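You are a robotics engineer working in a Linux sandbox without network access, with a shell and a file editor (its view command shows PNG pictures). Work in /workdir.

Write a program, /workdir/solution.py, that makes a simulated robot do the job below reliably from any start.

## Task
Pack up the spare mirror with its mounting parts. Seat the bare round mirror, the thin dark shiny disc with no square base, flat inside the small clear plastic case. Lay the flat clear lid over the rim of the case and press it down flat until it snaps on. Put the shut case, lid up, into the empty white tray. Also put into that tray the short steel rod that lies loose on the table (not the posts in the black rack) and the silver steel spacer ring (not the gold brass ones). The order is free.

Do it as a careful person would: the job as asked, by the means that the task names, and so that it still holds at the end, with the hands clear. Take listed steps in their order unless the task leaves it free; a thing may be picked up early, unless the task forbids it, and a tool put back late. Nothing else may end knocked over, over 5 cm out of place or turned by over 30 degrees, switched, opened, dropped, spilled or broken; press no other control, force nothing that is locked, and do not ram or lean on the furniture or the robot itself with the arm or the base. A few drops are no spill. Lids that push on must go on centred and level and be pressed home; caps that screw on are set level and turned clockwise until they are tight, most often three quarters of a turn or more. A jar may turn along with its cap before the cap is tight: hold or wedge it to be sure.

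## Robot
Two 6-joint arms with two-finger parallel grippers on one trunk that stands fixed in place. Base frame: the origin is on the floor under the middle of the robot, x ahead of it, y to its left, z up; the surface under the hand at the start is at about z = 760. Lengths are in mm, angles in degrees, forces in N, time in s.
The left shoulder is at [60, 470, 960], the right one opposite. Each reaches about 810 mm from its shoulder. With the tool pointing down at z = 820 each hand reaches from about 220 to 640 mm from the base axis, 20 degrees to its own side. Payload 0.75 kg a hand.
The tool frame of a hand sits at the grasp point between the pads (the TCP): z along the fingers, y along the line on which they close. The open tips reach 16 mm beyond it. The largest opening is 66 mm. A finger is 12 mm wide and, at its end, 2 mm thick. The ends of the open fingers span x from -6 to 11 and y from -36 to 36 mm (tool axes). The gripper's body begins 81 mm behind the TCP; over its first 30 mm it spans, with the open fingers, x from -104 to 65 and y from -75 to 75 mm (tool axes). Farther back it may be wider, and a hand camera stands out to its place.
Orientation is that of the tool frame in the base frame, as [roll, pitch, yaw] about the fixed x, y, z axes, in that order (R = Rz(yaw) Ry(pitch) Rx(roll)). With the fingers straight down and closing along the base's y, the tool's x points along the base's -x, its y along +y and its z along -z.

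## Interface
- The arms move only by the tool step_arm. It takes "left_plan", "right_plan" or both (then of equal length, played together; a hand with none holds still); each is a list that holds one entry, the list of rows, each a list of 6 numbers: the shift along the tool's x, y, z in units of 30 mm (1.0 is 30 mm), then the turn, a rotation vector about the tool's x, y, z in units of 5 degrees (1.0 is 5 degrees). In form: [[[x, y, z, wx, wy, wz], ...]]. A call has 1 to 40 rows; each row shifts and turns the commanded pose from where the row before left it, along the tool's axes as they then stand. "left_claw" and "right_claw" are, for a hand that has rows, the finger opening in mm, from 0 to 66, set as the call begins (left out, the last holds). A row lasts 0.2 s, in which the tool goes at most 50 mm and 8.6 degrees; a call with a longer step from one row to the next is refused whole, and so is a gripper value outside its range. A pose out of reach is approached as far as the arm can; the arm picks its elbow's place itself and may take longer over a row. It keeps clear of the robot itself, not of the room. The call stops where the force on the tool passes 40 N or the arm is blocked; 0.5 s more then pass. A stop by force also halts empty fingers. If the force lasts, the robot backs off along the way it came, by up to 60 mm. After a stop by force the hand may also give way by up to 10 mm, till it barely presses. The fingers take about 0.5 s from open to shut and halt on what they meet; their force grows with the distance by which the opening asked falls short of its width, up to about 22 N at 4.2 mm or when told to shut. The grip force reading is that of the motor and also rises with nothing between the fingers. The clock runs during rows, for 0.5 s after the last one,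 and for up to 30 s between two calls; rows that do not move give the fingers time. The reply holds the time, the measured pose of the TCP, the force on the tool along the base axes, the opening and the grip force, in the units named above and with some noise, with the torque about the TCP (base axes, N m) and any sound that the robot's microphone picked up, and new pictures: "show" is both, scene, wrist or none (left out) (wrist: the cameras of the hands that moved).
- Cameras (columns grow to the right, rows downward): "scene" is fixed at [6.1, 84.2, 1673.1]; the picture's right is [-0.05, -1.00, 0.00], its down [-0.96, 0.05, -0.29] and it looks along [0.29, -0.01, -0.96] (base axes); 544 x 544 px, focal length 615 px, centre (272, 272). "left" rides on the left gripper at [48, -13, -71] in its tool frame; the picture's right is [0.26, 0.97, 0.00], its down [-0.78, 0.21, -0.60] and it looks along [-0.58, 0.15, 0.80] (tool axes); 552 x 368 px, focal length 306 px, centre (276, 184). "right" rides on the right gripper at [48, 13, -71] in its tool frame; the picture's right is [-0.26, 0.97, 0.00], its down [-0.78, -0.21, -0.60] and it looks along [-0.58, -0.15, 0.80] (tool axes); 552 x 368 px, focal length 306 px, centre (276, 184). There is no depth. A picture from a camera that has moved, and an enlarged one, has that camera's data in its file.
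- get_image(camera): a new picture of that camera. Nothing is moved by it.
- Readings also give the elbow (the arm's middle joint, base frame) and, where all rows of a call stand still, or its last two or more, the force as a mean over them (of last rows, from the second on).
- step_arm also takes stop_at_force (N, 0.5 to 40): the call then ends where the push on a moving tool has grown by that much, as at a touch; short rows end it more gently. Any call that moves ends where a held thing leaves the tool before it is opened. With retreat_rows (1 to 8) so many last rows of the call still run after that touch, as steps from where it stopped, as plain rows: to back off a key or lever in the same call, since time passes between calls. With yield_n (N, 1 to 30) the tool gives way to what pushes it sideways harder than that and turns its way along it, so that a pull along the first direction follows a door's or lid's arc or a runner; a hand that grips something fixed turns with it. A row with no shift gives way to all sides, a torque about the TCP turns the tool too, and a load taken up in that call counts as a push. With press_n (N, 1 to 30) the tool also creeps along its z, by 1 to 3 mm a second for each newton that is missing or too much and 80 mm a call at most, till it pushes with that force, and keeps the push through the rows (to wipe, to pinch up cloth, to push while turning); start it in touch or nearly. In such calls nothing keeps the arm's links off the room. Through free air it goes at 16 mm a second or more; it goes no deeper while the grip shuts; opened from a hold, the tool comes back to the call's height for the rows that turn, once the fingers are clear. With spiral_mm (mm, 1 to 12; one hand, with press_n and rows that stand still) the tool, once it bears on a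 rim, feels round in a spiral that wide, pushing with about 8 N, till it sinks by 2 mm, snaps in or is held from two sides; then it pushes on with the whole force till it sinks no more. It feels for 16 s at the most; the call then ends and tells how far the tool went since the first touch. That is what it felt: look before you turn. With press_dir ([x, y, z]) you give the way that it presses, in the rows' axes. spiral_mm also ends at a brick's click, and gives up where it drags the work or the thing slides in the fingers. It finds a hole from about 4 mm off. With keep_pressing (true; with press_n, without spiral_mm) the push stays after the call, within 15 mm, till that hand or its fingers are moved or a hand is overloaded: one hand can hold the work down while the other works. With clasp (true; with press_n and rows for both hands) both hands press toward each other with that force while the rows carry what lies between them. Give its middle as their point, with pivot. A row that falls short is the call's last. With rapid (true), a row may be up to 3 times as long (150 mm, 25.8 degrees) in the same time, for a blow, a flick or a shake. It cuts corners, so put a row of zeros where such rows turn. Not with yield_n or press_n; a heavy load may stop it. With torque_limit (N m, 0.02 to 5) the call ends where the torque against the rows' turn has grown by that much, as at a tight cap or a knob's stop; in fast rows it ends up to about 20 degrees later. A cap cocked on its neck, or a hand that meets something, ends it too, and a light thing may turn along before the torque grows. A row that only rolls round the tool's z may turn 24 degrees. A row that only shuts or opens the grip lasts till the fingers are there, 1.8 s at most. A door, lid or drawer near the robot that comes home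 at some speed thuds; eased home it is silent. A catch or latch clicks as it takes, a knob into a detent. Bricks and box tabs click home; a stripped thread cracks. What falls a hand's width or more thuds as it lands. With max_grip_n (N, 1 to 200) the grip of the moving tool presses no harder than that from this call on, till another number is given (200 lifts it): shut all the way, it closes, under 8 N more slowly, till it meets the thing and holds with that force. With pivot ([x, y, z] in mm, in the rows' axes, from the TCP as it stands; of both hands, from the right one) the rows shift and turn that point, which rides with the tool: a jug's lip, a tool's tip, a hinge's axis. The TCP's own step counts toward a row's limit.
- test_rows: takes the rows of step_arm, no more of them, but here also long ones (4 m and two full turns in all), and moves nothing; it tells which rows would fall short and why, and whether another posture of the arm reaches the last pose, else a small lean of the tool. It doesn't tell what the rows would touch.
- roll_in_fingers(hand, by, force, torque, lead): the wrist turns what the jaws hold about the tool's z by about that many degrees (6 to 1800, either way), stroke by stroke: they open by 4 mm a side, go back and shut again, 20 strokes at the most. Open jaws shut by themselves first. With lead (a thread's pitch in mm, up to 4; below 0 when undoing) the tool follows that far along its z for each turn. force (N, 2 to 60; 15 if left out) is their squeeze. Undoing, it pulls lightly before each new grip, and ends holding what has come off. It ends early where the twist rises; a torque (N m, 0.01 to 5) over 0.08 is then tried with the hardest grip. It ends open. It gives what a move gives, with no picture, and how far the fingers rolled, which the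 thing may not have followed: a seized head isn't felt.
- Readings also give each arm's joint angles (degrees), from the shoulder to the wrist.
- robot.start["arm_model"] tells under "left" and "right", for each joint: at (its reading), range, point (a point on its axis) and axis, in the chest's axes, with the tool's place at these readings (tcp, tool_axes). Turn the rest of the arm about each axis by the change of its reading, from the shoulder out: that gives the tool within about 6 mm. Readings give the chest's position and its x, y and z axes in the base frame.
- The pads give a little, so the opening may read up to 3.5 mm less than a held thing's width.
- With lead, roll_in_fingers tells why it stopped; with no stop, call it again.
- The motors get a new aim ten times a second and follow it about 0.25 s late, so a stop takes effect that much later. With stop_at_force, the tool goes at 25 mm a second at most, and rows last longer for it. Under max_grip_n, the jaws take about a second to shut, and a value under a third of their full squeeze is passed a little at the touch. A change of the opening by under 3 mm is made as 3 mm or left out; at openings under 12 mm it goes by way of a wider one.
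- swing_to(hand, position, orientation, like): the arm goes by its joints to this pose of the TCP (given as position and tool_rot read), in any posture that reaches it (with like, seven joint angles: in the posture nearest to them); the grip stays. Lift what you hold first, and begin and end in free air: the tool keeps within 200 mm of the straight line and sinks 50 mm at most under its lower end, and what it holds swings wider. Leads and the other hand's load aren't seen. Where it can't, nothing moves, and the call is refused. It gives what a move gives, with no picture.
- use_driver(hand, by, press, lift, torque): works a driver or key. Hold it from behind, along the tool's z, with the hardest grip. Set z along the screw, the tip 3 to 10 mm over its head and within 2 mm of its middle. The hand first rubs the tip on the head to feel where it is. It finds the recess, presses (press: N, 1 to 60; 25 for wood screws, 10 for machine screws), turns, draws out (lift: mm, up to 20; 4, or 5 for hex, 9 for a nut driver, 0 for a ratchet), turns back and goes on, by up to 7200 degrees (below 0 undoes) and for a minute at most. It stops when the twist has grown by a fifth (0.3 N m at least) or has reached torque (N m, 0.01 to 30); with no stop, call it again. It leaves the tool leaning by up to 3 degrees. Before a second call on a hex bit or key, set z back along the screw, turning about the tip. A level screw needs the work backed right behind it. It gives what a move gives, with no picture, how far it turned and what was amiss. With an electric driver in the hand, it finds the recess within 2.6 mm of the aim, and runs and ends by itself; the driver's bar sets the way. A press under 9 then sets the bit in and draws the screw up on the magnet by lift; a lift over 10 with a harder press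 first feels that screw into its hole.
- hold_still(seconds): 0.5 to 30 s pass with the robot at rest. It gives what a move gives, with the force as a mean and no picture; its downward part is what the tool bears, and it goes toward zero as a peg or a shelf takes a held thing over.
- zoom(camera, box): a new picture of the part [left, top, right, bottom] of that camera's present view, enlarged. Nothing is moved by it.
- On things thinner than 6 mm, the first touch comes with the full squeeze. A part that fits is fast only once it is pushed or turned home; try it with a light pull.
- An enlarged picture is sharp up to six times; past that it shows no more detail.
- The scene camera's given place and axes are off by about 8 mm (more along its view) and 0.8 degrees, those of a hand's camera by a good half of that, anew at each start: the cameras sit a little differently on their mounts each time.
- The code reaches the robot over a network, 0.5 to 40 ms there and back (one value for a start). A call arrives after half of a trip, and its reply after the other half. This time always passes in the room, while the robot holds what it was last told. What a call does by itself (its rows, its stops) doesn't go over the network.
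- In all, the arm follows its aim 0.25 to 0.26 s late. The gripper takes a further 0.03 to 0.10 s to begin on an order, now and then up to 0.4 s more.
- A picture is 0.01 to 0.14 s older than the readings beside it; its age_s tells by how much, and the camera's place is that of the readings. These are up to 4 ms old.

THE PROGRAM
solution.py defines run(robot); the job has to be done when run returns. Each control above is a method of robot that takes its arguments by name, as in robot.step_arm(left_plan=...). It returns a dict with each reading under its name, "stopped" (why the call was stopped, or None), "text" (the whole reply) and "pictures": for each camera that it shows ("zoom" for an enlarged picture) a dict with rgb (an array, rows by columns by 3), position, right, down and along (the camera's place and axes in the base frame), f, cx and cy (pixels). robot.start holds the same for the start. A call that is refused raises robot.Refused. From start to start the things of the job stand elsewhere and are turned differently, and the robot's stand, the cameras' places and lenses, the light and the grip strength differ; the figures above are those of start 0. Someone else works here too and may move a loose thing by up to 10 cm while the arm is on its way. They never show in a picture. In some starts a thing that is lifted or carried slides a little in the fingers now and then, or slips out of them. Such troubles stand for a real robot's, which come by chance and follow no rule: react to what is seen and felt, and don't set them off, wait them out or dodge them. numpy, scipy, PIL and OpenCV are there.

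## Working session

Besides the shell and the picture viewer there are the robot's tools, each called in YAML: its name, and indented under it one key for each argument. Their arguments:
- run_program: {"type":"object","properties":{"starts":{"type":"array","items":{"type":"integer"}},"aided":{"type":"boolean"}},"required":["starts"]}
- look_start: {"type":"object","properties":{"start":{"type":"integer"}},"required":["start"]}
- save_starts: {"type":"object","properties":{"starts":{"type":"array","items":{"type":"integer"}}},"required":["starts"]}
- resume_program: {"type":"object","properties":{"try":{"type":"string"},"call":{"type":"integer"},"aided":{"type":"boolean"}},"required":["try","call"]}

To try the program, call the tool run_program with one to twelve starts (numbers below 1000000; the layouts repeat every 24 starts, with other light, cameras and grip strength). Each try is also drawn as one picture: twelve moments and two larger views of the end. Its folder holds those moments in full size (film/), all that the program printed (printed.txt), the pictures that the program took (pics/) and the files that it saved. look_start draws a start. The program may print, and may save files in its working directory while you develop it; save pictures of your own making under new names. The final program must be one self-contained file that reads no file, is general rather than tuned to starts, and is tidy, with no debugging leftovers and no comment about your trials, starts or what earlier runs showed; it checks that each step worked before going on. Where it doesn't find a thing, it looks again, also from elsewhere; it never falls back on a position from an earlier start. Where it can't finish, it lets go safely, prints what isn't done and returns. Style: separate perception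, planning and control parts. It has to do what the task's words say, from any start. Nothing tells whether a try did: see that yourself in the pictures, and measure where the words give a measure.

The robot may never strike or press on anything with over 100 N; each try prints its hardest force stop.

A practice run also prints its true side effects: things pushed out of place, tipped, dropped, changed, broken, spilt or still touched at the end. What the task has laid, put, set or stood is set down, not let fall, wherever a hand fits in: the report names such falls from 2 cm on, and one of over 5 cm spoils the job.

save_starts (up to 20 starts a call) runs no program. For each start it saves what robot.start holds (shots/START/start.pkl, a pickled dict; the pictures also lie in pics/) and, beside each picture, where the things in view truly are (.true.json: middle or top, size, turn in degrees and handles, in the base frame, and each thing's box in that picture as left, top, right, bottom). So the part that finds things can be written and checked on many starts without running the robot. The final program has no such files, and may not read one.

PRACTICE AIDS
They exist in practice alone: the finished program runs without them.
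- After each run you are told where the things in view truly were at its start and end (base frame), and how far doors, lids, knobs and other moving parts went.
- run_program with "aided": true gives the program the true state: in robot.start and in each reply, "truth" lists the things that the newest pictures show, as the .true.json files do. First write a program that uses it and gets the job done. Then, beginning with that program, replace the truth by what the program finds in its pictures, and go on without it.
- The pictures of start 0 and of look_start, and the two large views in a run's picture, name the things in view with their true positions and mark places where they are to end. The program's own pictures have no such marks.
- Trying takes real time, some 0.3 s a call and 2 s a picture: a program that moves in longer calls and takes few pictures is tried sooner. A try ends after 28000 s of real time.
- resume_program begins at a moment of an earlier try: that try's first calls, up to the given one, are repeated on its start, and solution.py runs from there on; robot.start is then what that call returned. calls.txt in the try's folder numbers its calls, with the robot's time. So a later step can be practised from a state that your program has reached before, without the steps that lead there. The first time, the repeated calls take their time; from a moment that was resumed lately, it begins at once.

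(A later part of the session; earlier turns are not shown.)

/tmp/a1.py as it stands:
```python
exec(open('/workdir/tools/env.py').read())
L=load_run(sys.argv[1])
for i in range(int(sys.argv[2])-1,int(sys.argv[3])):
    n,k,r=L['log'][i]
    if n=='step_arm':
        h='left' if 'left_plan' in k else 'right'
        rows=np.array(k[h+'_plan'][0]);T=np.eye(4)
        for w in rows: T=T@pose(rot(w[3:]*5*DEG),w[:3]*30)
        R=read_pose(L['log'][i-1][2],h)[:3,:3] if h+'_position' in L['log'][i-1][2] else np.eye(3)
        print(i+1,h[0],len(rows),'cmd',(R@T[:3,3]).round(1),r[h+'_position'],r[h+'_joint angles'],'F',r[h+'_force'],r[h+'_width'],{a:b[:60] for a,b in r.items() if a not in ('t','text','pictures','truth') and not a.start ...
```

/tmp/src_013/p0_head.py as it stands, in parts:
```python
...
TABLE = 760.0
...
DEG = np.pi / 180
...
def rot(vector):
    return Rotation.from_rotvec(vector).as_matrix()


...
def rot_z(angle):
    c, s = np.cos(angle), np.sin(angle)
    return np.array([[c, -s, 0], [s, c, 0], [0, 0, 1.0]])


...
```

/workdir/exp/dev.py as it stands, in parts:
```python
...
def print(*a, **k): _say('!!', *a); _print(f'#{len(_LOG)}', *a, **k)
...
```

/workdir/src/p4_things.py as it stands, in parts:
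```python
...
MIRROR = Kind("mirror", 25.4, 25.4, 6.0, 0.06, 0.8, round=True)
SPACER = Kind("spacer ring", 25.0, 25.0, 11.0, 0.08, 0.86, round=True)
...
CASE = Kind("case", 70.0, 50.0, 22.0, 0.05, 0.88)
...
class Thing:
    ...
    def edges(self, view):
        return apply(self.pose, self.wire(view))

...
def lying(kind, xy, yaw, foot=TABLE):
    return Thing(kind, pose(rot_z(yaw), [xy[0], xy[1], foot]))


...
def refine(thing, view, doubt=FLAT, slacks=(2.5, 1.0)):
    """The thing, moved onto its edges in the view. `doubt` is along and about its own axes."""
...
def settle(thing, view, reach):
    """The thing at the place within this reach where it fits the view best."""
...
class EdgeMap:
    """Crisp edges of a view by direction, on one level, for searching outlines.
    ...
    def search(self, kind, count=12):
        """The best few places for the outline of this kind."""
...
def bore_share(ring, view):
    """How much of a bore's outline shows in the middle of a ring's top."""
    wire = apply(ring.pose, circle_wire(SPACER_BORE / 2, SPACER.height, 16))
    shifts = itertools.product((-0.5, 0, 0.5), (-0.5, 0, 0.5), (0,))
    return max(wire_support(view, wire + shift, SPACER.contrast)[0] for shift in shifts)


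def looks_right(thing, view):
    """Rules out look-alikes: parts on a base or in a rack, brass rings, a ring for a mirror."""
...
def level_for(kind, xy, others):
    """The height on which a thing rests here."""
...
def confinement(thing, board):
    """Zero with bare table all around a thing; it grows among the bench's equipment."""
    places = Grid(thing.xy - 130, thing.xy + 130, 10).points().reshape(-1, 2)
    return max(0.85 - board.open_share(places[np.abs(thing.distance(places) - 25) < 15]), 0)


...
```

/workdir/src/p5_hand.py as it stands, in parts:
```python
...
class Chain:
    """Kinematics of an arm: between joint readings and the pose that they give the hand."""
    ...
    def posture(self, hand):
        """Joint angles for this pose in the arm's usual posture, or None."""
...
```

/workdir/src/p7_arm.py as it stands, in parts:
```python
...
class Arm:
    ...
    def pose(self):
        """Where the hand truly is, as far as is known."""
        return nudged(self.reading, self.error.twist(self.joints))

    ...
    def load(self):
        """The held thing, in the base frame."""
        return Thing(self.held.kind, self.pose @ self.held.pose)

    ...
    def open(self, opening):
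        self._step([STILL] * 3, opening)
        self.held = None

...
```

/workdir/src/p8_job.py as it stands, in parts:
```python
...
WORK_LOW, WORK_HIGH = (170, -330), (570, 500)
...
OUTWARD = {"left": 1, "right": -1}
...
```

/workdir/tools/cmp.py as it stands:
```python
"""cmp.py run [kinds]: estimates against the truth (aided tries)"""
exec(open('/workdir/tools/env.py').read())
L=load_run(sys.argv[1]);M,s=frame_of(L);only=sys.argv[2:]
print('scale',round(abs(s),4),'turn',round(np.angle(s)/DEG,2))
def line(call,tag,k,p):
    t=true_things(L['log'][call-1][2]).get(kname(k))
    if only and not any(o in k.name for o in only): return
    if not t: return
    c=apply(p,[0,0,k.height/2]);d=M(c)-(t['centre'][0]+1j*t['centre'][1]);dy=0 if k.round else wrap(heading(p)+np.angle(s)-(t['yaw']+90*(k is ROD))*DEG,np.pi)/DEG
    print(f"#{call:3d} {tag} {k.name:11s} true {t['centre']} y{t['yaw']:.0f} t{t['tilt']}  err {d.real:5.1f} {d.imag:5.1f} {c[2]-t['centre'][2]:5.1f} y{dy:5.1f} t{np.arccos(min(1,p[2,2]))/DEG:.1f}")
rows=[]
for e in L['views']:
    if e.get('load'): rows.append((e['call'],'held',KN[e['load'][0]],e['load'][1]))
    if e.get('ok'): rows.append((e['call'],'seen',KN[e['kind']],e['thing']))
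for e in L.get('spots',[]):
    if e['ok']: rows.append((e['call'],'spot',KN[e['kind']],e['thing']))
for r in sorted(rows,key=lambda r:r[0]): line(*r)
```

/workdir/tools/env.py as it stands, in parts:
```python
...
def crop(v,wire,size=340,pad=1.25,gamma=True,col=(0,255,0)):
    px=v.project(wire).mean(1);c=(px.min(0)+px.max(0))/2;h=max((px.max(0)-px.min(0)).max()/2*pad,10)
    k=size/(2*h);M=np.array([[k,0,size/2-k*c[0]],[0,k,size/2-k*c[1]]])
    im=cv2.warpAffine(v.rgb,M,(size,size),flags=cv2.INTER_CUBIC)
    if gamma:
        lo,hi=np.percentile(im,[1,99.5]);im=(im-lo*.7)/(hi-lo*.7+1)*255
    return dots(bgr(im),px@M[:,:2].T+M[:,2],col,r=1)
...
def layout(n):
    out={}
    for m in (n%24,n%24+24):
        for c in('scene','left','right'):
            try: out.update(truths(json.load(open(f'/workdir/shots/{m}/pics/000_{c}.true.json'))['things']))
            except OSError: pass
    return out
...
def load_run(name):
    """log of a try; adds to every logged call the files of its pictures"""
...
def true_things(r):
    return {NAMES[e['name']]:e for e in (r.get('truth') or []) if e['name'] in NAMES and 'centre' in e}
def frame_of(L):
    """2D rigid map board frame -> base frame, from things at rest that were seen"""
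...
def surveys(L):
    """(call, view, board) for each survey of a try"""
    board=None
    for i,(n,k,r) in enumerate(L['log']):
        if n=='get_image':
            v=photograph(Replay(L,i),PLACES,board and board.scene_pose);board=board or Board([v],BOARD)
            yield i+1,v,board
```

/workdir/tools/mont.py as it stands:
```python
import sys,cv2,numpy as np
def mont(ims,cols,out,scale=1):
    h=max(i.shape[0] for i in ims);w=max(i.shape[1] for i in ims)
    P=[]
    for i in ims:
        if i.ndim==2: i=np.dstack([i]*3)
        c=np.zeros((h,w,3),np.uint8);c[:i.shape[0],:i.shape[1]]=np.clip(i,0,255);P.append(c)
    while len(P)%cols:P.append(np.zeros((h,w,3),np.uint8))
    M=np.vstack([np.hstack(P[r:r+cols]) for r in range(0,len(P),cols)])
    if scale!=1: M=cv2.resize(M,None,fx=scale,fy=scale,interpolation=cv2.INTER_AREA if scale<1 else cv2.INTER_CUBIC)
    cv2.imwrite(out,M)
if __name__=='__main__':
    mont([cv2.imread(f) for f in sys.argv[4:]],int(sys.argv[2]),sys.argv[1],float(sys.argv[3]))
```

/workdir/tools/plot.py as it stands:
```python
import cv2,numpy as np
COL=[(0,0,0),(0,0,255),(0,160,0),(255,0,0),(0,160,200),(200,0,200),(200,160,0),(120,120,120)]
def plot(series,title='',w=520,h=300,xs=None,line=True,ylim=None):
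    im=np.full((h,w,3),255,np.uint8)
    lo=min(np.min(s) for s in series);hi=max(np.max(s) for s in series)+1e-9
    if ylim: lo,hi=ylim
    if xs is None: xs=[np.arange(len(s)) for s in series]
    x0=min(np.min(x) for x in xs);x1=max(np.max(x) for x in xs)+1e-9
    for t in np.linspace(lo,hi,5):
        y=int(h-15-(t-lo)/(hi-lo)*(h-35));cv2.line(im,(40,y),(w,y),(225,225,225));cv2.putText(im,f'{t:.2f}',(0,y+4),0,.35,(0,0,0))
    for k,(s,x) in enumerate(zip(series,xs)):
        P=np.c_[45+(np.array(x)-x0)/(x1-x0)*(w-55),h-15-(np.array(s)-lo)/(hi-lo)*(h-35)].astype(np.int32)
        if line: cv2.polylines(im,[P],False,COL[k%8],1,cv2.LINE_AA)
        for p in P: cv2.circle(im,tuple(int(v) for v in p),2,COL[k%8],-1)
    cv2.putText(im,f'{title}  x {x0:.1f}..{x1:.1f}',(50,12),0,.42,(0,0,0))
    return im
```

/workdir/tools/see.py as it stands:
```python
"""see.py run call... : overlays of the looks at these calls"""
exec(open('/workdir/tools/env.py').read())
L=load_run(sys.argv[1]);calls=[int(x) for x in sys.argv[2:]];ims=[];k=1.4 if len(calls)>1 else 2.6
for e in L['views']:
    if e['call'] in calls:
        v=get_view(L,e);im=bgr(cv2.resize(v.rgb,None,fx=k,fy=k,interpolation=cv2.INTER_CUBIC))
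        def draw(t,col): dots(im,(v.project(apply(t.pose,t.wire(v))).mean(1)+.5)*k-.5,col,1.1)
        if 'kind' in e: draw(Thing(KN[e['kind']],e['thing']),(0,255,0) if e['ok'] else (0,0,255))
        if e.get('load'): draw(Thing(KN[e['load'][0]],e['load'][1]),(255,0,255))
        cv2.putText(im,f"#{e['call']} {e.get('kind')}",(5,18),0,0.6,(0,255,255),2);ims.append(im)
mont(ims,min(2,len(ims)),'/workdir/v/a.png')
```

```bash
cd /workdir && cat > /tmp/a6.py <<'E'
exec(open('/workdir/tools/env.py').read())
import re
D=pickle.load(open('/workdir/runs/018_start9/reach.pkl','rb'));ch={s:Chain(D['start'],s) for s in('left','right')}
xs=np.arange(300,119,-5)
res={}
for side,z,y,yaw,lean,t in D['out']:
    m=re.search(r'short: row ([\d, ]+) \(row \d+: joint (\d)',t)
    if not m: continue
    rows=[int(x) for x in m[1].split(',')]
    k=1
    while k in rows:k+=1
    if 1<k<15:
        s=OUTWARD[side];q=ch[side].posture(pose(rot_z(s*yaw*DEG)@rot([0,lean*DEG,0]),(xs[k-1],s*y,z)))
        if q is not None: res.setdefault(m[2],[]).append(q/DEG)
for j,q in res.items(): print(j,len(q),np.min(q,0),np.max(q,0))
c=ch['left']
for z in (762,780,800,830):
    print(z,[(r,None if q is None else (q[1]/DEG).round(0).item()) for r in range(560,640,10) for q in [c.posture(pose(rot_z(-0.8),(60+r*.707,470-r*.707,z)))]])
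L=load_run('020_start22');last=None
for i,(n,k,r) in enumerate(L['log']):
    t=true_things(r).get('MIRROR')
    if t and t['centre']!=last: last=t['centre'];print(i+1,last,t['tilt'])
for call,v,b in surveys(L):
    T=layout(22);M,s=frame_of(L)
    e=EdgeMap(v,WORK_LOW,WORK_HIGH,TABLE+10)
    for g in e.search(MIRROR):
        case=Thing(CASE,[x for x in L['spots'] if x['kind']=='case'][0]['thing'])
        t=settle(lying(MIRROR,g.xy,0,level_for(MIRROR,g.xy,[case])),v,6)
        if t.support>.6: print(call,t.pose[:3,3],f'{g.support:.2f} {t.support:.2f} conf {confinement(t,b):.2f}',looks_right(t,v),f'{bore_share(refine(Thing(SPACER,t.pose),v),v):.2f}')
    tt=lying(MIRROR,(254.5,-49.4),0) if call<20 else lying(MIRROR,(455,32),0,764)
    cv2.imwrite(f'v/m{int(call>20)}.png',crop(v,settle(tt,v,6).edges(v),400,3))
mont([cv2.imread('v/m0.png'),cv2.imread('v/m1.png')],2,'v/a.png')
E
python3 /tmp/a6.py; python3 /tmp/a1.py 020_start26 86 103 | cut -c1-150
```

```text
2 34 [ 64.12  68.38  14.18  -7.85  85.32 -85.53] [ 72.54  74.12  23.52   8.04  96.89 157.95]
762 [(560, 55.0), (570, 58.0), (580, 61.0), (590, 65.0), (600, 72.0), (610, None), (620, None), (630, None)]
780 [(560, 54.0), (570, 57.0), (580, 60.0), (590, 64.0), (600, 71.0), (610, None), (620, None), (630, None)]
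800 [(560, 52.0), (570, 55.0), (580, 59.0), (590, 63.0), (600, 71.0), (610, None), (620, None), (630, None)]
830 [(560, 50.0), (570, 53.0), (580, 57.0), (590, 62.0), (600, None), (610, None), (620, None), (630, None)]
1 [247.0, -49.0, 763.0] 0
28 [248.0, -49.0, 763.0] 0
29 [247.0, -48.0, 803.0] 0
31 [419.0, 50.0, 800.0] 7
33 [436.0, 22.0, 802.0] 7
34 [435.0, 20.0, 791.0] 6
35 [435.0, 20.0, 790.0] 6
36 [434.0, 20.0, 775.0] 6
37 [434.0, 22.0, 770.0] 7
38 [436.0, 21.0, 770.0] 6
39 [434.0, 21.0, 769.0] 6
40 [434.0, 21.0, 768.0] 5
41 [435.0, 21.0, 767.0] 0
129 [434.0, 20.0, 767.0] 1
130 [446.0, 35.0, 767.0] 0
3 [347.23 209.68 760.  ] 0.94 0.96 conf 0.00 False 1.00
3 [529.08 -57.71 760.  ] 0.76 0.84 conf 0.45 False 0.63
3 [528.57 -98.26 760.  ] 0.76 0.83 conf 0.34 False 0.66
3 [531.24 -17.57 760.  ] 0.71 0.78 conf 0.54 False 0.86
3 [ 553.46 -196.63  760.  ] 0.66 0.70 conf 0.19 False 0.29
3 [ 562.52 -299.37  760.  ] 0.62 0.78 conf 0.28 False 0.32
3 [519.99 -13.96 760.  ] 0.62 0.75 conf 0.54 False 0.53
3 [531.66  23.25 760.  ] 0.62 0.70 conf 0.41 False 0.43
3 [519.87 -94.06 760.  ] 0.61 0.67 conf 0.41 False 0.62
3 [519.79 -54.32 760.  ] 0.60 0.73 conf 0.50 False 0.80
3 [520.93  26.42 760.  ] 0.59 0.74 conf 0.42 False 0.73
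3 [529.82 243.34 760.  ] 0.59 0.78 conf 0.10 True 0.55
136 [367.2  314.94 760.  ] 0.94 0.92 conf 0.81 False 1.00
136 [453.84  32.42 764.  ] 0.93 0.97 conf 0.34 True 0.18
136 [529.12 -57.71 760.  ] 0.77 0.85 conf 0.45 False 0.66
136 [528.57 -98.23 760.  ] 0.75 0.83 conf 0.34 False 0.60
136 [531.32 -17.57 760.  ] 0.72 0.80 conf 0.54 False 0.60
136 [519.68 -94.21 760.  ] 0.69 0.72 conf 0.41 False 0.79
136 [ 558.68 -196.13  760.  ] 0.69 0.79 conf 0.22 False 0.27
136 [ 561.98 -298.51  760.  ] 0.64 0.78 conf 0.31 False 0.36
136 [520.25 -13.97 760.  ] 0.63 0.76 conf 0.54 False 0.55
136 [531.57  23.19 760.  ] 0.62 0.74 conf 0.41 False 0.43
136 [529.97 243.41 760.  ] 0.60 0.79 conf 0.09 True 0.61
136 [520.63  26.13 760.  ] 0.60 0.71 conf 0.42 False 0.55
86 r 2 cmd [-0.3 -3.   0. ] [344.0, 15.5, 805.8] [59.5, 53.9, 0.0, 52.2, 0.5, 74.8, 111.2] F [-13.1, -21.6, 1.2] 15.9 
87 r 3 cmd [-1.8 -0.4 -5.4] [343.6, 16.0, 803.5] [59.5, 53.9, 0.0, 52.6, 0.7, 74.1, 110.7] F [2.5, 4.0, 5.2] 15.9 
88 r 2 cmd [-0.6 -1.5 -3.6] [343.5, 15.8, 802.7] [59.5, 53.9, 0.0, 52.8, 0.6, 74.0, 110.7] F [-10.0, -16.6, 5.5] 16.2 
89 r 2 cmd [-0.6 -1.2 -3.6] [343.7, 15.8, 802.5] [59.5, 53.8, 0.0, 52.9, 0.6, 73.8, 110.7] F [9.2, 16.1, 12.4] 15.9 
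90 r 2 cmd [-0.6 -1.2 -3.6] [343.7, 15.9, 802.5] [59.5, 53.8, 0.0, 52.9, 0.6, 73.7, 110.7] F [4.6, 7.5, 13.1] 15.9 
91 r 2 cmd [-0.6 -1.2 -3.6] [343.7, 15.8, 802.5] [59.5, 53.8, 0.0, 53.0, 0.7, 73.7, 110.7] F [6.2, 10.2, 14.4] 15.9 
92 r 2 cmd [-0.6 -1.2 -3.6] [343.7, 15.8, 802.5] [59.5, 53.8, 0.0, 53.0, 0.7, 73.7, 110.7] F [-5.3, -10.6, 14.4] 15.9 
93 r 2 cmd [-0.6 -1.1 -3.6] [343.7, 15.8, 802.5] [59.5, 53.9, 0.0, 52.8, 0.7, 73.9, 110.6] F [-9.0, -14.6, 15.1] 15.9 
94 r 2 cmd [-0.6 -1.2 -3.6] [343.8, 15.7, 802.4] [59.5, 53.8, 0.0, 53.0, 0.7, 73.7, 110.6] F [8.3, 16.2, 19.7] 15.9 
95 r 2 cmd [-0.6 -1.1 -3.6] [343.8, 15.6, 802.4] [59.5, 53.8, 0.0, 53.0, 0.7, 73.8, 110.6] F [8.1, 14.7, 23.3] 15.9 
96 r 2 cmd [-0.6 -1.1 -3.6] [343.8, 15.5, 802.4] [59.5, 53.8, 0.0, 52.9, 0.7, 73.8, 110.6] F [-2.7, -4.4, 21.4] 15.9 
97 r 2 cmd [-0.6 -1.1 -3.6] [343.8, 15.6, 802.4] [59.5, 54.0, 0.0, 52.7, 0.7, 74.1, 110.6] F [-10.8, -18.1, 22.8] 15.9 
98 r 2 cmd [-0.6 -1.2 -3.6] [344.0, 15.8, 802.3] [59.5, 54.0, 0.0, 52.7, 0.7, 74.0, 110.6] F [9.1, 14.2, 32.3] 15.9 
99 r 2 cmd [-0.6 -1.1 -3.6] [344.0, 15.9, 802.3] [59.5, 54.0, 0.0, 52.7, 0.6, 74.0, 110.7] F [-8.7, -16.1, 29.1] 15.9 
100 r 2 cmd [-0.6 -1.1 -3.6] [344.0, 15.9, 802.3] [59.5, 54.0, 0.0, 52.7, 0.6, 74.0, 110.7] F [5.4, 5.6, 33.3] 15.9 
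101 r 2 cmd [-0.6 -1.1 -3.6] [344.0, 15.9, 802.3] [59.5, 54.0, 0.0, 52.7, 0.6, 74.0, 110.7] F [-8.6, -13.9, 34.1] 15.9 
102 r 2 cmd [-0.6 -1.1 -3.6] [343.9, 16.3, 802.6] [59.5, 54.0, 0.0, 52.6, 0.7, 74.0, 110.7] F [-0.1, 0.3, 2.7] 15.9 {'stopped': 'stopped in row 2 (rig
103 r 5 cmd [ 1.9  3.2 38.9] [343.0, 14.6, 822.1] [59.5, 52.3, 0.0, 52.1, 0.7, 76.5, 110.7] F [-0.1, -0.1, -8.1] 15.9 {'heard': 'snap', 'stops so far'
```

View /workdir/v/a.png

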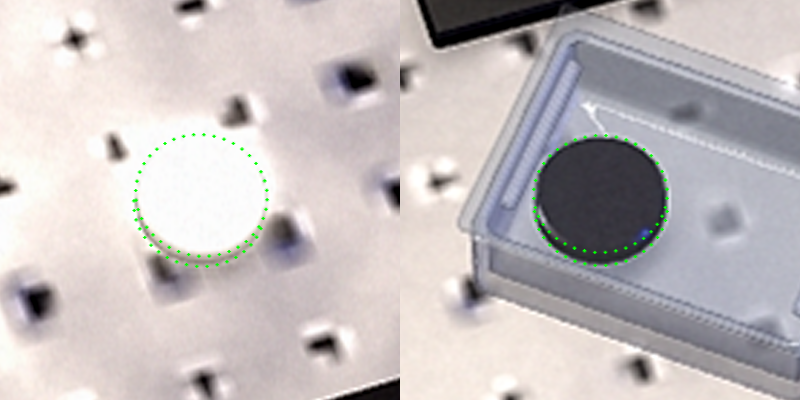

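```bash
cd /workdir && awk -F'[# ]' '$2>=110 && $2<=146' runs/020_start22/trace.txt | cut -c1-190; python3 /tmp/a1.py 020_start22 120 134 | cut -c1-170; python3 - <<'E'
exec(open('/workdir/tools/env.py').read())
L=load_run('020_start22')
for i in range(118,137):
    t=true_things(L['log'][i][2]);print(i+1,{k:(v['centre'],v['tilt']) for k,v in t.items() if k in('LID','CASE','MIRROR')})
E
```

```text
#110   l sees rod: (371.1,350.3,763.8 y-178.4 t0.0) moved 3.5 s0.39 v0.99 hand (367.2,353.0,809.7 y1.9 t0.9) 
#110 PLAN lid -> case right cost 18.9
#114   r sees lid: (275.3,0.1,760.0 y-0.1 t0.0) moved 0.1 s0.95 v1.00 hand (254.6,-6.2,795.4 y-0.2 t7.9) 
#116   r sees lid: (275.3,0.0,760.0 y0.0 t0.0) moved 0.1 s0.95 v1.00 hand (268.0,0.1,769.2 y0.1 t7.9) 
#120   lowered 4>5.6/-6N 4>3.4/-6N 2>0.9/3N 0>-2.0/6N off [-0.9 -1.3 -2.  -0.  -0.   0.1]
#121   grip w51.3
#123   held lid (8.0,0.0,-2.1 y0.2 t7.8) w51.3 
#125   held lid (7.9,-0.0,-2.2 y0.2 t7.9) w51.3 
#125   r sees case: (442.7,18.0,760.0 y49.5 t0.0) moved 0.8 s1.00 v0.90 hand (349.7,-69.7,803.2 y49.4 t8.1) 
#128   is_just_there lid True
#128   is_just_there case True
#130   lowered 4>1.6/-4N 0>0.5/1N off [ 0.7  1.2  0.5  0.2 -0.1 -0.1]
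#133 !! the right arm cannot reach [443.  19. 798.]
#145   spot tray: (394.6,331.4,760.1 y1.7 t0.0) s0.93
#145   spot case: (443.4,18.5,760.1 y49.7 t0.0) s0.99
#145   spot lid: (439.2,22.6,780.3 y50.0 t0.0) s0.97
#145   spot rod: (369.3,350.5,763.9 y-178.5 t0.0) s0.41
#145   spot spacer ring: (362.3,314.2,763.8 y-43.3 t0.0) s0.93
#145   spot mirror: NO
120 r 3 cmd [ 0.4 -3.5 -4.7] [262.8, -4.9, 779.1] [69.1, 42.9, 0.0, 79.7, -8.2, 55.9, 74.8] F [2.5, 8.0, 6.3] 64.3 
121 r 6 cmd [0. 0. 0.] [262.8, -4.9, 779.1] [69.1, 42.9, 0.0, 79.7, -8.2, 55.9, 74.8] F [-1.0, -1.5, 4.9] 51.3 
122 r 9 cmd [ 2.6  7.1 64.2] [263.3, -4.7, 820.5] [69.0, 38.9, 0.0, 78.3, -7.5, 61.4, 73.7] F [-0.3, -0.8, -8.2] 51.3 
123 r 1 cmd [0. 0. 0.] [263.4, -4.6, 820.9] [69.0, 38.9, 0.0, 78.3, -7.5, 61.4, 73.7] F [-0.7, 0.3, -8.0] 51.3 
124 r 18 cmd [ 81.3 -71.   -4.6] [344.5, -71.1, 820.6] [54.2, 32.8, 0.0, 89.6, 1.0, 50.5, 5.4] F [8.4, 13.0, -4.2] 51.3 
125 r 1 cmd [0. 0. 0.] [344.6, -71.2, 820.6] [54.2, 32.8, 0.0, 89.7, 1.0, 50.5, 5.4] F [8.9, 12.4, -4.8] 51.3 
126 r 14 cmd [ 85.4  78.9 -22.1] [430.2, 10.9, 814.7] [52.2, 59.5, 0.0, 39.6, 0.7, 74.5, 3.7] F [-21.7, -25.9, 0.3] 51.3 
127 r 4 cmd [ -0.3  -1.3 -13.1] [431.2, 10.7, 805.8] [52.2, 60.1, 0.0, 40.2, 0.5, 73.3, 3.7] F [2.1, 2.7, 5.0] 51.3 
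128 r 1 cmd [0. 0. 0.] [431.2, 10.5, 805.5] [52.2, 60.1, 0.0, 40.2, 0.5, 73.3, 3.7] F [0.9, 1.9, 3.9] 51.3 
129 r 3 cmd [ 2.9  5.3 22.7] [430.3, 10.4, 800.8] [52.1, 59.6, 0.0, 42.1, 0.8, 71.4, 3.5] F [21.6, 30.5, -4.0] 51.3 
130 r 3 cmd [ -2.   -3.1 -23.7] [431.7, 12.0, 799.7] [52.1, 60.2, 0.0, 41.3, 0.8, 71.4, 3.7] F [-20.1, -26.0, 1.3] 51.3 
131 r 3 cmd [0. 0. 0.] [431.5, 11.7, 799.8] [52.1, 60.2, 0.0, 41.3, 0.8, 71.5, 3.7] F [-7.8, -8.2, -1.3] 64.4 
132 r 9 cmd [-10.6  -8.2  47.4] [422.3, -1.1, 826.7] [52.0, 53.0, 0.0, 50.1, 1.0, 69.7, 3.5] F [19.6, 25.5, -3.1] 64.4 
133 r 1 cmd [0. 0. 0.] [422.1, -1.2, 826.6] [52.0, 53.0, 0.0, 50.2, 1.0, 69.7, 3.5] F [15.3, 18.0, -4.4] 64.4 
134 r 8 cmd [ 1.7 -2.8 70.2] [422.3, -1.4, 919.0] [52.0, 49.7, 0.0, 38.7, 0.9, 84.4, 3.9] F [-20.6, -26.3, -5.5] 64.4 
119 {'MIRROR': ([435.0, 21.0, 767.0], 0), 'CASE': ([435.0, 20.0, 771.0], 0), 'LID': ([268.0, 1.0, 763.0], 0)}
120 {'MIRROR': ([435.0, 21.0, 767.0], 0), 'CASE': ([435.0, 20.0, 771.0], 0), 'LID': ([268.0, 1.0, 763.0], 0)}
121 {'MIRROR': ([435.0, 21.0, 767.0], 0), 'CASE': ([435.0, 20.0, 771.0], 0), 'LID': ([268.0, -1.0, 763.0], 0)}
122 {'MIRROR': ([435.0, 21.0, 767.0], 0), 'CASE': ([435.0, 20.0, 771.0], 0), 'LID': ([268.0, -1.0, 805.0], 0)}
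123 {'MIRROR': ([435.0, 21.0, 767.0], 0), 'CASE': ([435.0, 20.0, 771.0], 0), 'LID': ([269.0, 0.0, 805.0], 0)}
124 {'MIRROR': ([435.0, 21.0, 767.0], 0), 'CASE': ([435.0, 20.0, 771.0], 0), 'LID': ([348.0, -62.0, 806.0], 1)}
125 {'MIRROR': ([435.0, 21.0, 767.0], 0), 'CASE': ([435.0, 20.0, 771.0], 0), 'LID': ([348.0, -62.0, 806.0], 1)}
126 {'MIRROR': ([435.0, 21.0, 767.0], 0), 'CASE': ([435.0, 20.0, 771.0], 0), 'LID': ([434.0, 20.0, 800.0], 1)}
127 {'MIRROR': ([435.0, 21.0, 767.0], 0), 'CASE': ([435.0, 20.0, 771.0], 0), 'LID': ([435.0, 20.0, 791.0], 0)}
128 {'MIRROR': ([435.0, 21.0, 767.0], 0), 'CASE': ([435.0, 20.0, 771.0], 0), 'LID': ([435.0, 19.0, 790.0], 1)}
129 {'MIRROR': ([434.0, 20.0, 767.0], 1), 'CASE': ([434.0, 19.0, 771.0], 0), 'LID': ([434.0, 19.0, 786.0], 0)}
130 {'MIRROR': ([446.0, 35.0, 767.0], 0), 'CASE': ([435.0, 21.0, 771.0], 0), 'LID': ([436.0, 21.0, 785.0], 0)}
131 {'MIRROR': ([446.0, 35.0, 767.0], 0), 'CASE': ([435.0, 21.0, 771.0], 0), 'LID': ([436.0, 21.0, 784.0], 0)}
132 {'MIRROR': ([446.0, 35.0, 767.0], 0), 'CASE': ([435.0, 21.0, 771.0], 0), 'LID': ([436.0, 21.0, 784.0], 0)}
133 {'MIRROR': ([446.0, 35.0, 767.0], 0), 'CASE': ([435.0, 21.0, 771.0], 0), 'LID': ([436.0, 21.0, 784.0], 0)}
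134 {'MIRROR': ([446.0, 35.0, 767.0], 0), 'CASE': ([435.0, 21.0, 771.0], 0), 'LID': ([436.0, 21.0, 784.0], 0)}
135 {'MIRROR': ([446.0, 35.0, 767.0], 0), 'CASE': ([435.0, 21.0, 771.0], 0)}
136 {'MIRROR': ([446.0, 35.0, 767.0], 0), 'CASE': ([435.0, 21.0, 771.0], 0)}
137 {'MIRROR': ([446.0, 35.0, 767.0], 0), 'CASE': ([435.0, 21.0, 771.0], 0)}
```

```bash
cd /workdir && grep -B5 -A8 -E "^#(1056|2146) !!" runs/020_start20/trace.txt | grep -v "spot [^c]" | cut -c1-150; echo; grep -B3 -A3 -E '!! the rod' runs/020_start21/trace.txt | cut -c1-150;  grep -B3 -A9 -E '!! the left' runs/020_start25/trace.txt | cut -c1-150; echo; for f in runs/01[469]*/trace.txt runs/02*/trace.txt; do grep -h -m1 "'snap'" $f | sed 's/.*F \[//; s/\].*//' | awk -F, '{printf "%s", $3}'; done; echo; cat > /tmp/mv.py <<'E'
exec(open('/workdir/tools/env.py').read())
rows=[]
for d in sorted(glob.glob('/workdir/runs/%s*'%sys.argv[1])):
    L=pickle.load(open(d+'/log.pkl','rb'))
    for m in L['moves'][:400]:
        e=m['end'][:3,3]-m['target'][:3,3];size=np.linalg.norm(m['target'][:3,3]-m['start'][:3,3])
        if m['target'][2,3]<860: rows.append((size,*e,m['held'] is not None,m['target'][2,3]))
R=np.array(rows)
for lo,hi in((0,3),(3,10),(10,40),(40,150),(150,900)):
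  for held in(0,1):
    S=R[(R[:,0]>=lo)&(R[:,0]<hi)&(R[:,4]==held)]
    if len(S): print(lo,hi,'held' if held else 'free',len(S),'xy',np.percentile(np.hypot(S[:,1],S[:,2]),[50,90,99,100]).round(1),'z',np.percentile(S[:,3],[0,1,10,50,90,99,100]).round(1))
E
python3 /tmp/mv.py 020
```

```text
#1045   held case (3.1,-0.0,-3.5 y180.0 t0.0) w49.5 
#1049   lowered 4>4.1/3N 2>2.2/6N 0>-0.6/5N off [-0.6 -0.3 -0.6 -0.1  0.2  0.1]
#1052   r sees case: NO hand (338.7,-29.9,805.2 y57.9 t0.7) 
#1054   r sees case: NO hand (320.7,-58.7,827.0 y57.7 t0.5) 
#1056   r sees case: NO hand (330.8,-44.1,824.3 y82.9 t0.8) 
#1056 !! the case is not where it was
#1067   spot case: (346.8,-19.3,760.0 y-123.8 t0.0) s1.00
#1067 PLAN case -> None right cost 8.9
#1069   r sees case: (347.2,-19.1,760.0 y-124.0 t0.0) moved 0.4 s0.99 v1.00 hand (340.1,-37.3,794.7 y55.9 t1.6) 
--
#2134   held case (-0.3,0.0,-6.8 y-180.0 t19.3) w50.1 
#2139   lowered 4>4.6/4N 2>1.8/4N 0>1.2/4N 0>-0.6/8N off [-0.2  0.2 -0.6  0.  -0.1 -0.2]
#2142   r sees case: NO hand (296.0,-28.0,805.8 y64.3 t0.5) 
#2144   r sees case: NO hand (281.3,-58.3,826.9 y64.3 t0.5) 
#2146   r sees case: NO hand (288.4,-42.0,825.4 y89.0 t0.4) 
#2146 !! the case is not where it was
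#2157   spot case: (304.3,-16.4,760.0 y-111.3 t0.0) s1.00
#2157 PLAN mirror -> case right cost 2.3
#2159   r sees mirror: (245.7,-0.4,760.0 y-0.2 t0.0) moved 0.2 s0.94 v1.00 hand (249.4,-7.8,793.2 y-0.6 t2.0) 

#184   r sees rod: NO hand (435.1,-54.9,798.2 y13.4 t1.6) 
#186   r sees rod: NO hand (402.2,-64.7,817.6 y13.1 t1.5) 
#188   r sees rod: NO hand (420.5,-57.7,817.7 y38.3 t1.7) 
#188 !! the rod is not where it was
#198   spot tray: (351.4,117.1,760.1 y176.4 t0.0) s0.93
#198   spot case: (324.6,119.0,763.8 y-93.2 t0.0) s1.00
#198   spot rod: (402.4,5.8,760.0 y37.0 t0.0) s0.97
#113   grip w24.2
#115   held spacer ring (-0.8,0.0,-2.1 y0.0 t0.1) w24.2 
#116    {'stopped': 'stopped in row 12 (left hand): the held thing left the tool; the commanded pose is now the measured one', 'stopped in row 12 (lef
#116 !! the left arm was stopped: stopped in row 12 (left hand): the held thing left the tool; the commanded pose is now the measured one
#125   spot tray: (288.8,209.9,760.1 y59.9 t0.0) s1.00
#125   spot case: (276.5,185.9,763.9 y148.9 t0.0) s0.92
#125   spot rod: (425.6,21.1,760.0 y20.5 t0.0) s1.00
#125   spot spacer ring: (318.8,112.0,760.0 y0.0 t0.0) s1.00
#125 PLAN spacer ring -> tray left cost 0.1
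#127   l sees spacer ring: (318.8,111.8,760.0 y0.0 t0.0) moved 0.1 s1.00 v1.00 hand (318.8,117.5,793.5 y-44.9 t1.6) 
#129   l sees spacer ring: (318.7,111.7,759.9 y0.0 t0.0) moved 0.1 s0.98 v1.00 hand (317.8,112.9,774.3 y-45.4 t0.3) 
#132   lowered 4>3.2/5N 2>2.4/4N 0>0.1/4N off [ 0.3 -1.3  0.1  0.   0.1  0.2]
#133   grip w23.9

 22.7 22.1 21.5 14.6 21.1 21.0 21.9 16.5 25.9 17.4 8.0 17.5 11.0 10.4 24.8 10.5 24.9 20.3 26.2 26.9 20.9 23.7 15.0 -8.1 19.7 20.9 18.7
0 3 free 259 xy [0.9 1.8 3.  4.6] z [-4.5 -2.6 -1.4 -0.2  0.9  2.   3.6]
0 3 held 257 xy [0.9 1.7 2.8 3.7] z [-3.1 -2.9 -1.1 -0.1  1.2  2.6  2.8]
3 10 free 69 xy [0.9 1.9 3.4 3.9] z [-2.9 -2.7 -1.7 -0.2  1.   1.7  2.1]
3 10 held 112 xy [0.9 1.8 3.3 3.7] z [-3.  -2.2 -1.4  0.   1.6  3.   3.1]
10 40 free 193 xy [1.2 2.4 3.5 4.1] z [-5.7 -5.1 -2.4 -0.2  1.9  3.7  5.4]
10 40 held 141 xy [1.2 2.7 4.  4.6] z [-5.9 -4.6 -2.5 -0.1  1.5  5.7  9.5]
40 150 free 87 xy [1.2 2.5 3.5 3.7] z [-4.1 -4.  -2.5 -0.2  2.3  3.8  4.3]
40 150 held 131 xy [1.5 3.1 4.  4.1] z [-6.  -4.7 -2.9 -0.4  2.5  3.8  4.8]
150 900 free 42 xy [3.6 6.7 8.6 8.8] z [-14.9 -14.  -11.6  -5.5   2.4   4.    4.5]
150 900 held 22 xy [3.3 5.1 5.3 5.4] z [-4.6 -4.1 -2.2  2.6  4.7  5.9  6. ]
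```

```bash
cd /workdir && awk -F'[# ]' '($2>=1034 && $2<=1046) || ($2>=2120 && $2<=2140)' runs/020_start20/trace.txt | cut -c1-150; python3 tools/cmp.py 020_start20 case | awk '{n=substr($1,2)+0; if((n>=1034&&n<=1070)||(n>=2120&&n<=2160))print}'; python3 - <<'E'
exec(open('/workdir/tools/env.py').read())
L=load_run('020_start20')
for i in list(range(1039,1053))+list(range(2130,2143)):
    t=true_things(L['log'][i][2]);print(i+1,[(v['centre'],v['yaw'],v['tilt']) for k,v in t.items() if k in('CASE',)],L['log'][i][2].get('right_width'),end=' | ')
E
python3 tools/see.py 020_start20 1045 1052 2134 2142
```

```text
#1034   r sees case: NO hand (344.2,-25.2,806.2 y59.8 t0.2) 
#1036   r sees case: (351.3,-13.7,760.0 y-121.9 t0.0) moved 0.1 s0.87 v1.00 hand (327.8,-55.1,828.0 y60.2 t0.4) 
#1038   r sees case: NO hand (350.3,-13.9,787.9 y60.1 t0.2) 
#1041   lowered 4>4.3/5N 2>1.3/3N 0>-3.8/3N off [-0.9 -1.8 -3.8 -0.2  0.2 -0.4]
#1042   grip w49.5
#1045   held case (3.1,-0.0,-3.5 y180.0 t0.0) w49.5 
#2121   r sees case: NO hand (348.0,-16.4,782.3 y59.4 t0.9) 
#2121 PLAN case -> None right cost 21.8
#2124   r sees case: (349.1,-14.1,759.9 y-116.9 t19.3) moved 0.6 s0.78 v1.00 hand (343.1,-27.7,807.0 y59.3 t0.2) 
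#2126   r sees case: NO hand (349.6,-14.4,788.1 y59.0 t0.2) 
#2130   lowered 4>3.5/4N 2>1.7/3N 0>0.7/4N 0>-0.2/-6N off [ 0.1  0.4 -0.2 -0.1 -0.3 -0. ]
#2131   grip w50.1
#2134   held case (-0.3,0.0,-6.8 y-180.0 t19.3) w50.1 
#2139   lowered 4>4.6/4N 2>1.8/4N 0>1.2/4N 0>-0.6/8N off [-0.2  0.2 -0.6  0.  -0.1 -0.2]Traceback (most recent call last):
  File "/workdir/tools/cmp.py", line 3, in <module>
    L=load_run(sys.argv[1]);M,s=frame_of(L);only=sys.argv[2:]
  File "<string>", line 41, in load_run
AssertionError: ('/workdir/runs/020_start20/pics/1123_scene.png', 'right')
Traceback (most recent call last):
  File "<stdin>", line 2, in <module>
  File "<string>", line 41, in load_run
AssertionError: ('/workdir/runs/020_start20/pics/1123_scene.png', 'right')
Traceback (most recent call last):
  File "/workdir/tools/see.py", line 3, in <module>
    L=load_run(sys.argv[1]);calls=[int(x) for x in sys.argv[2:]];ims=[];k=1.4 if len(calls)>1 else 2.6
  File "<string>", line 41, in load_run
AssertionError: ('/workdir/runs/020_start20/pics/1123_scene.png', 'right')
```

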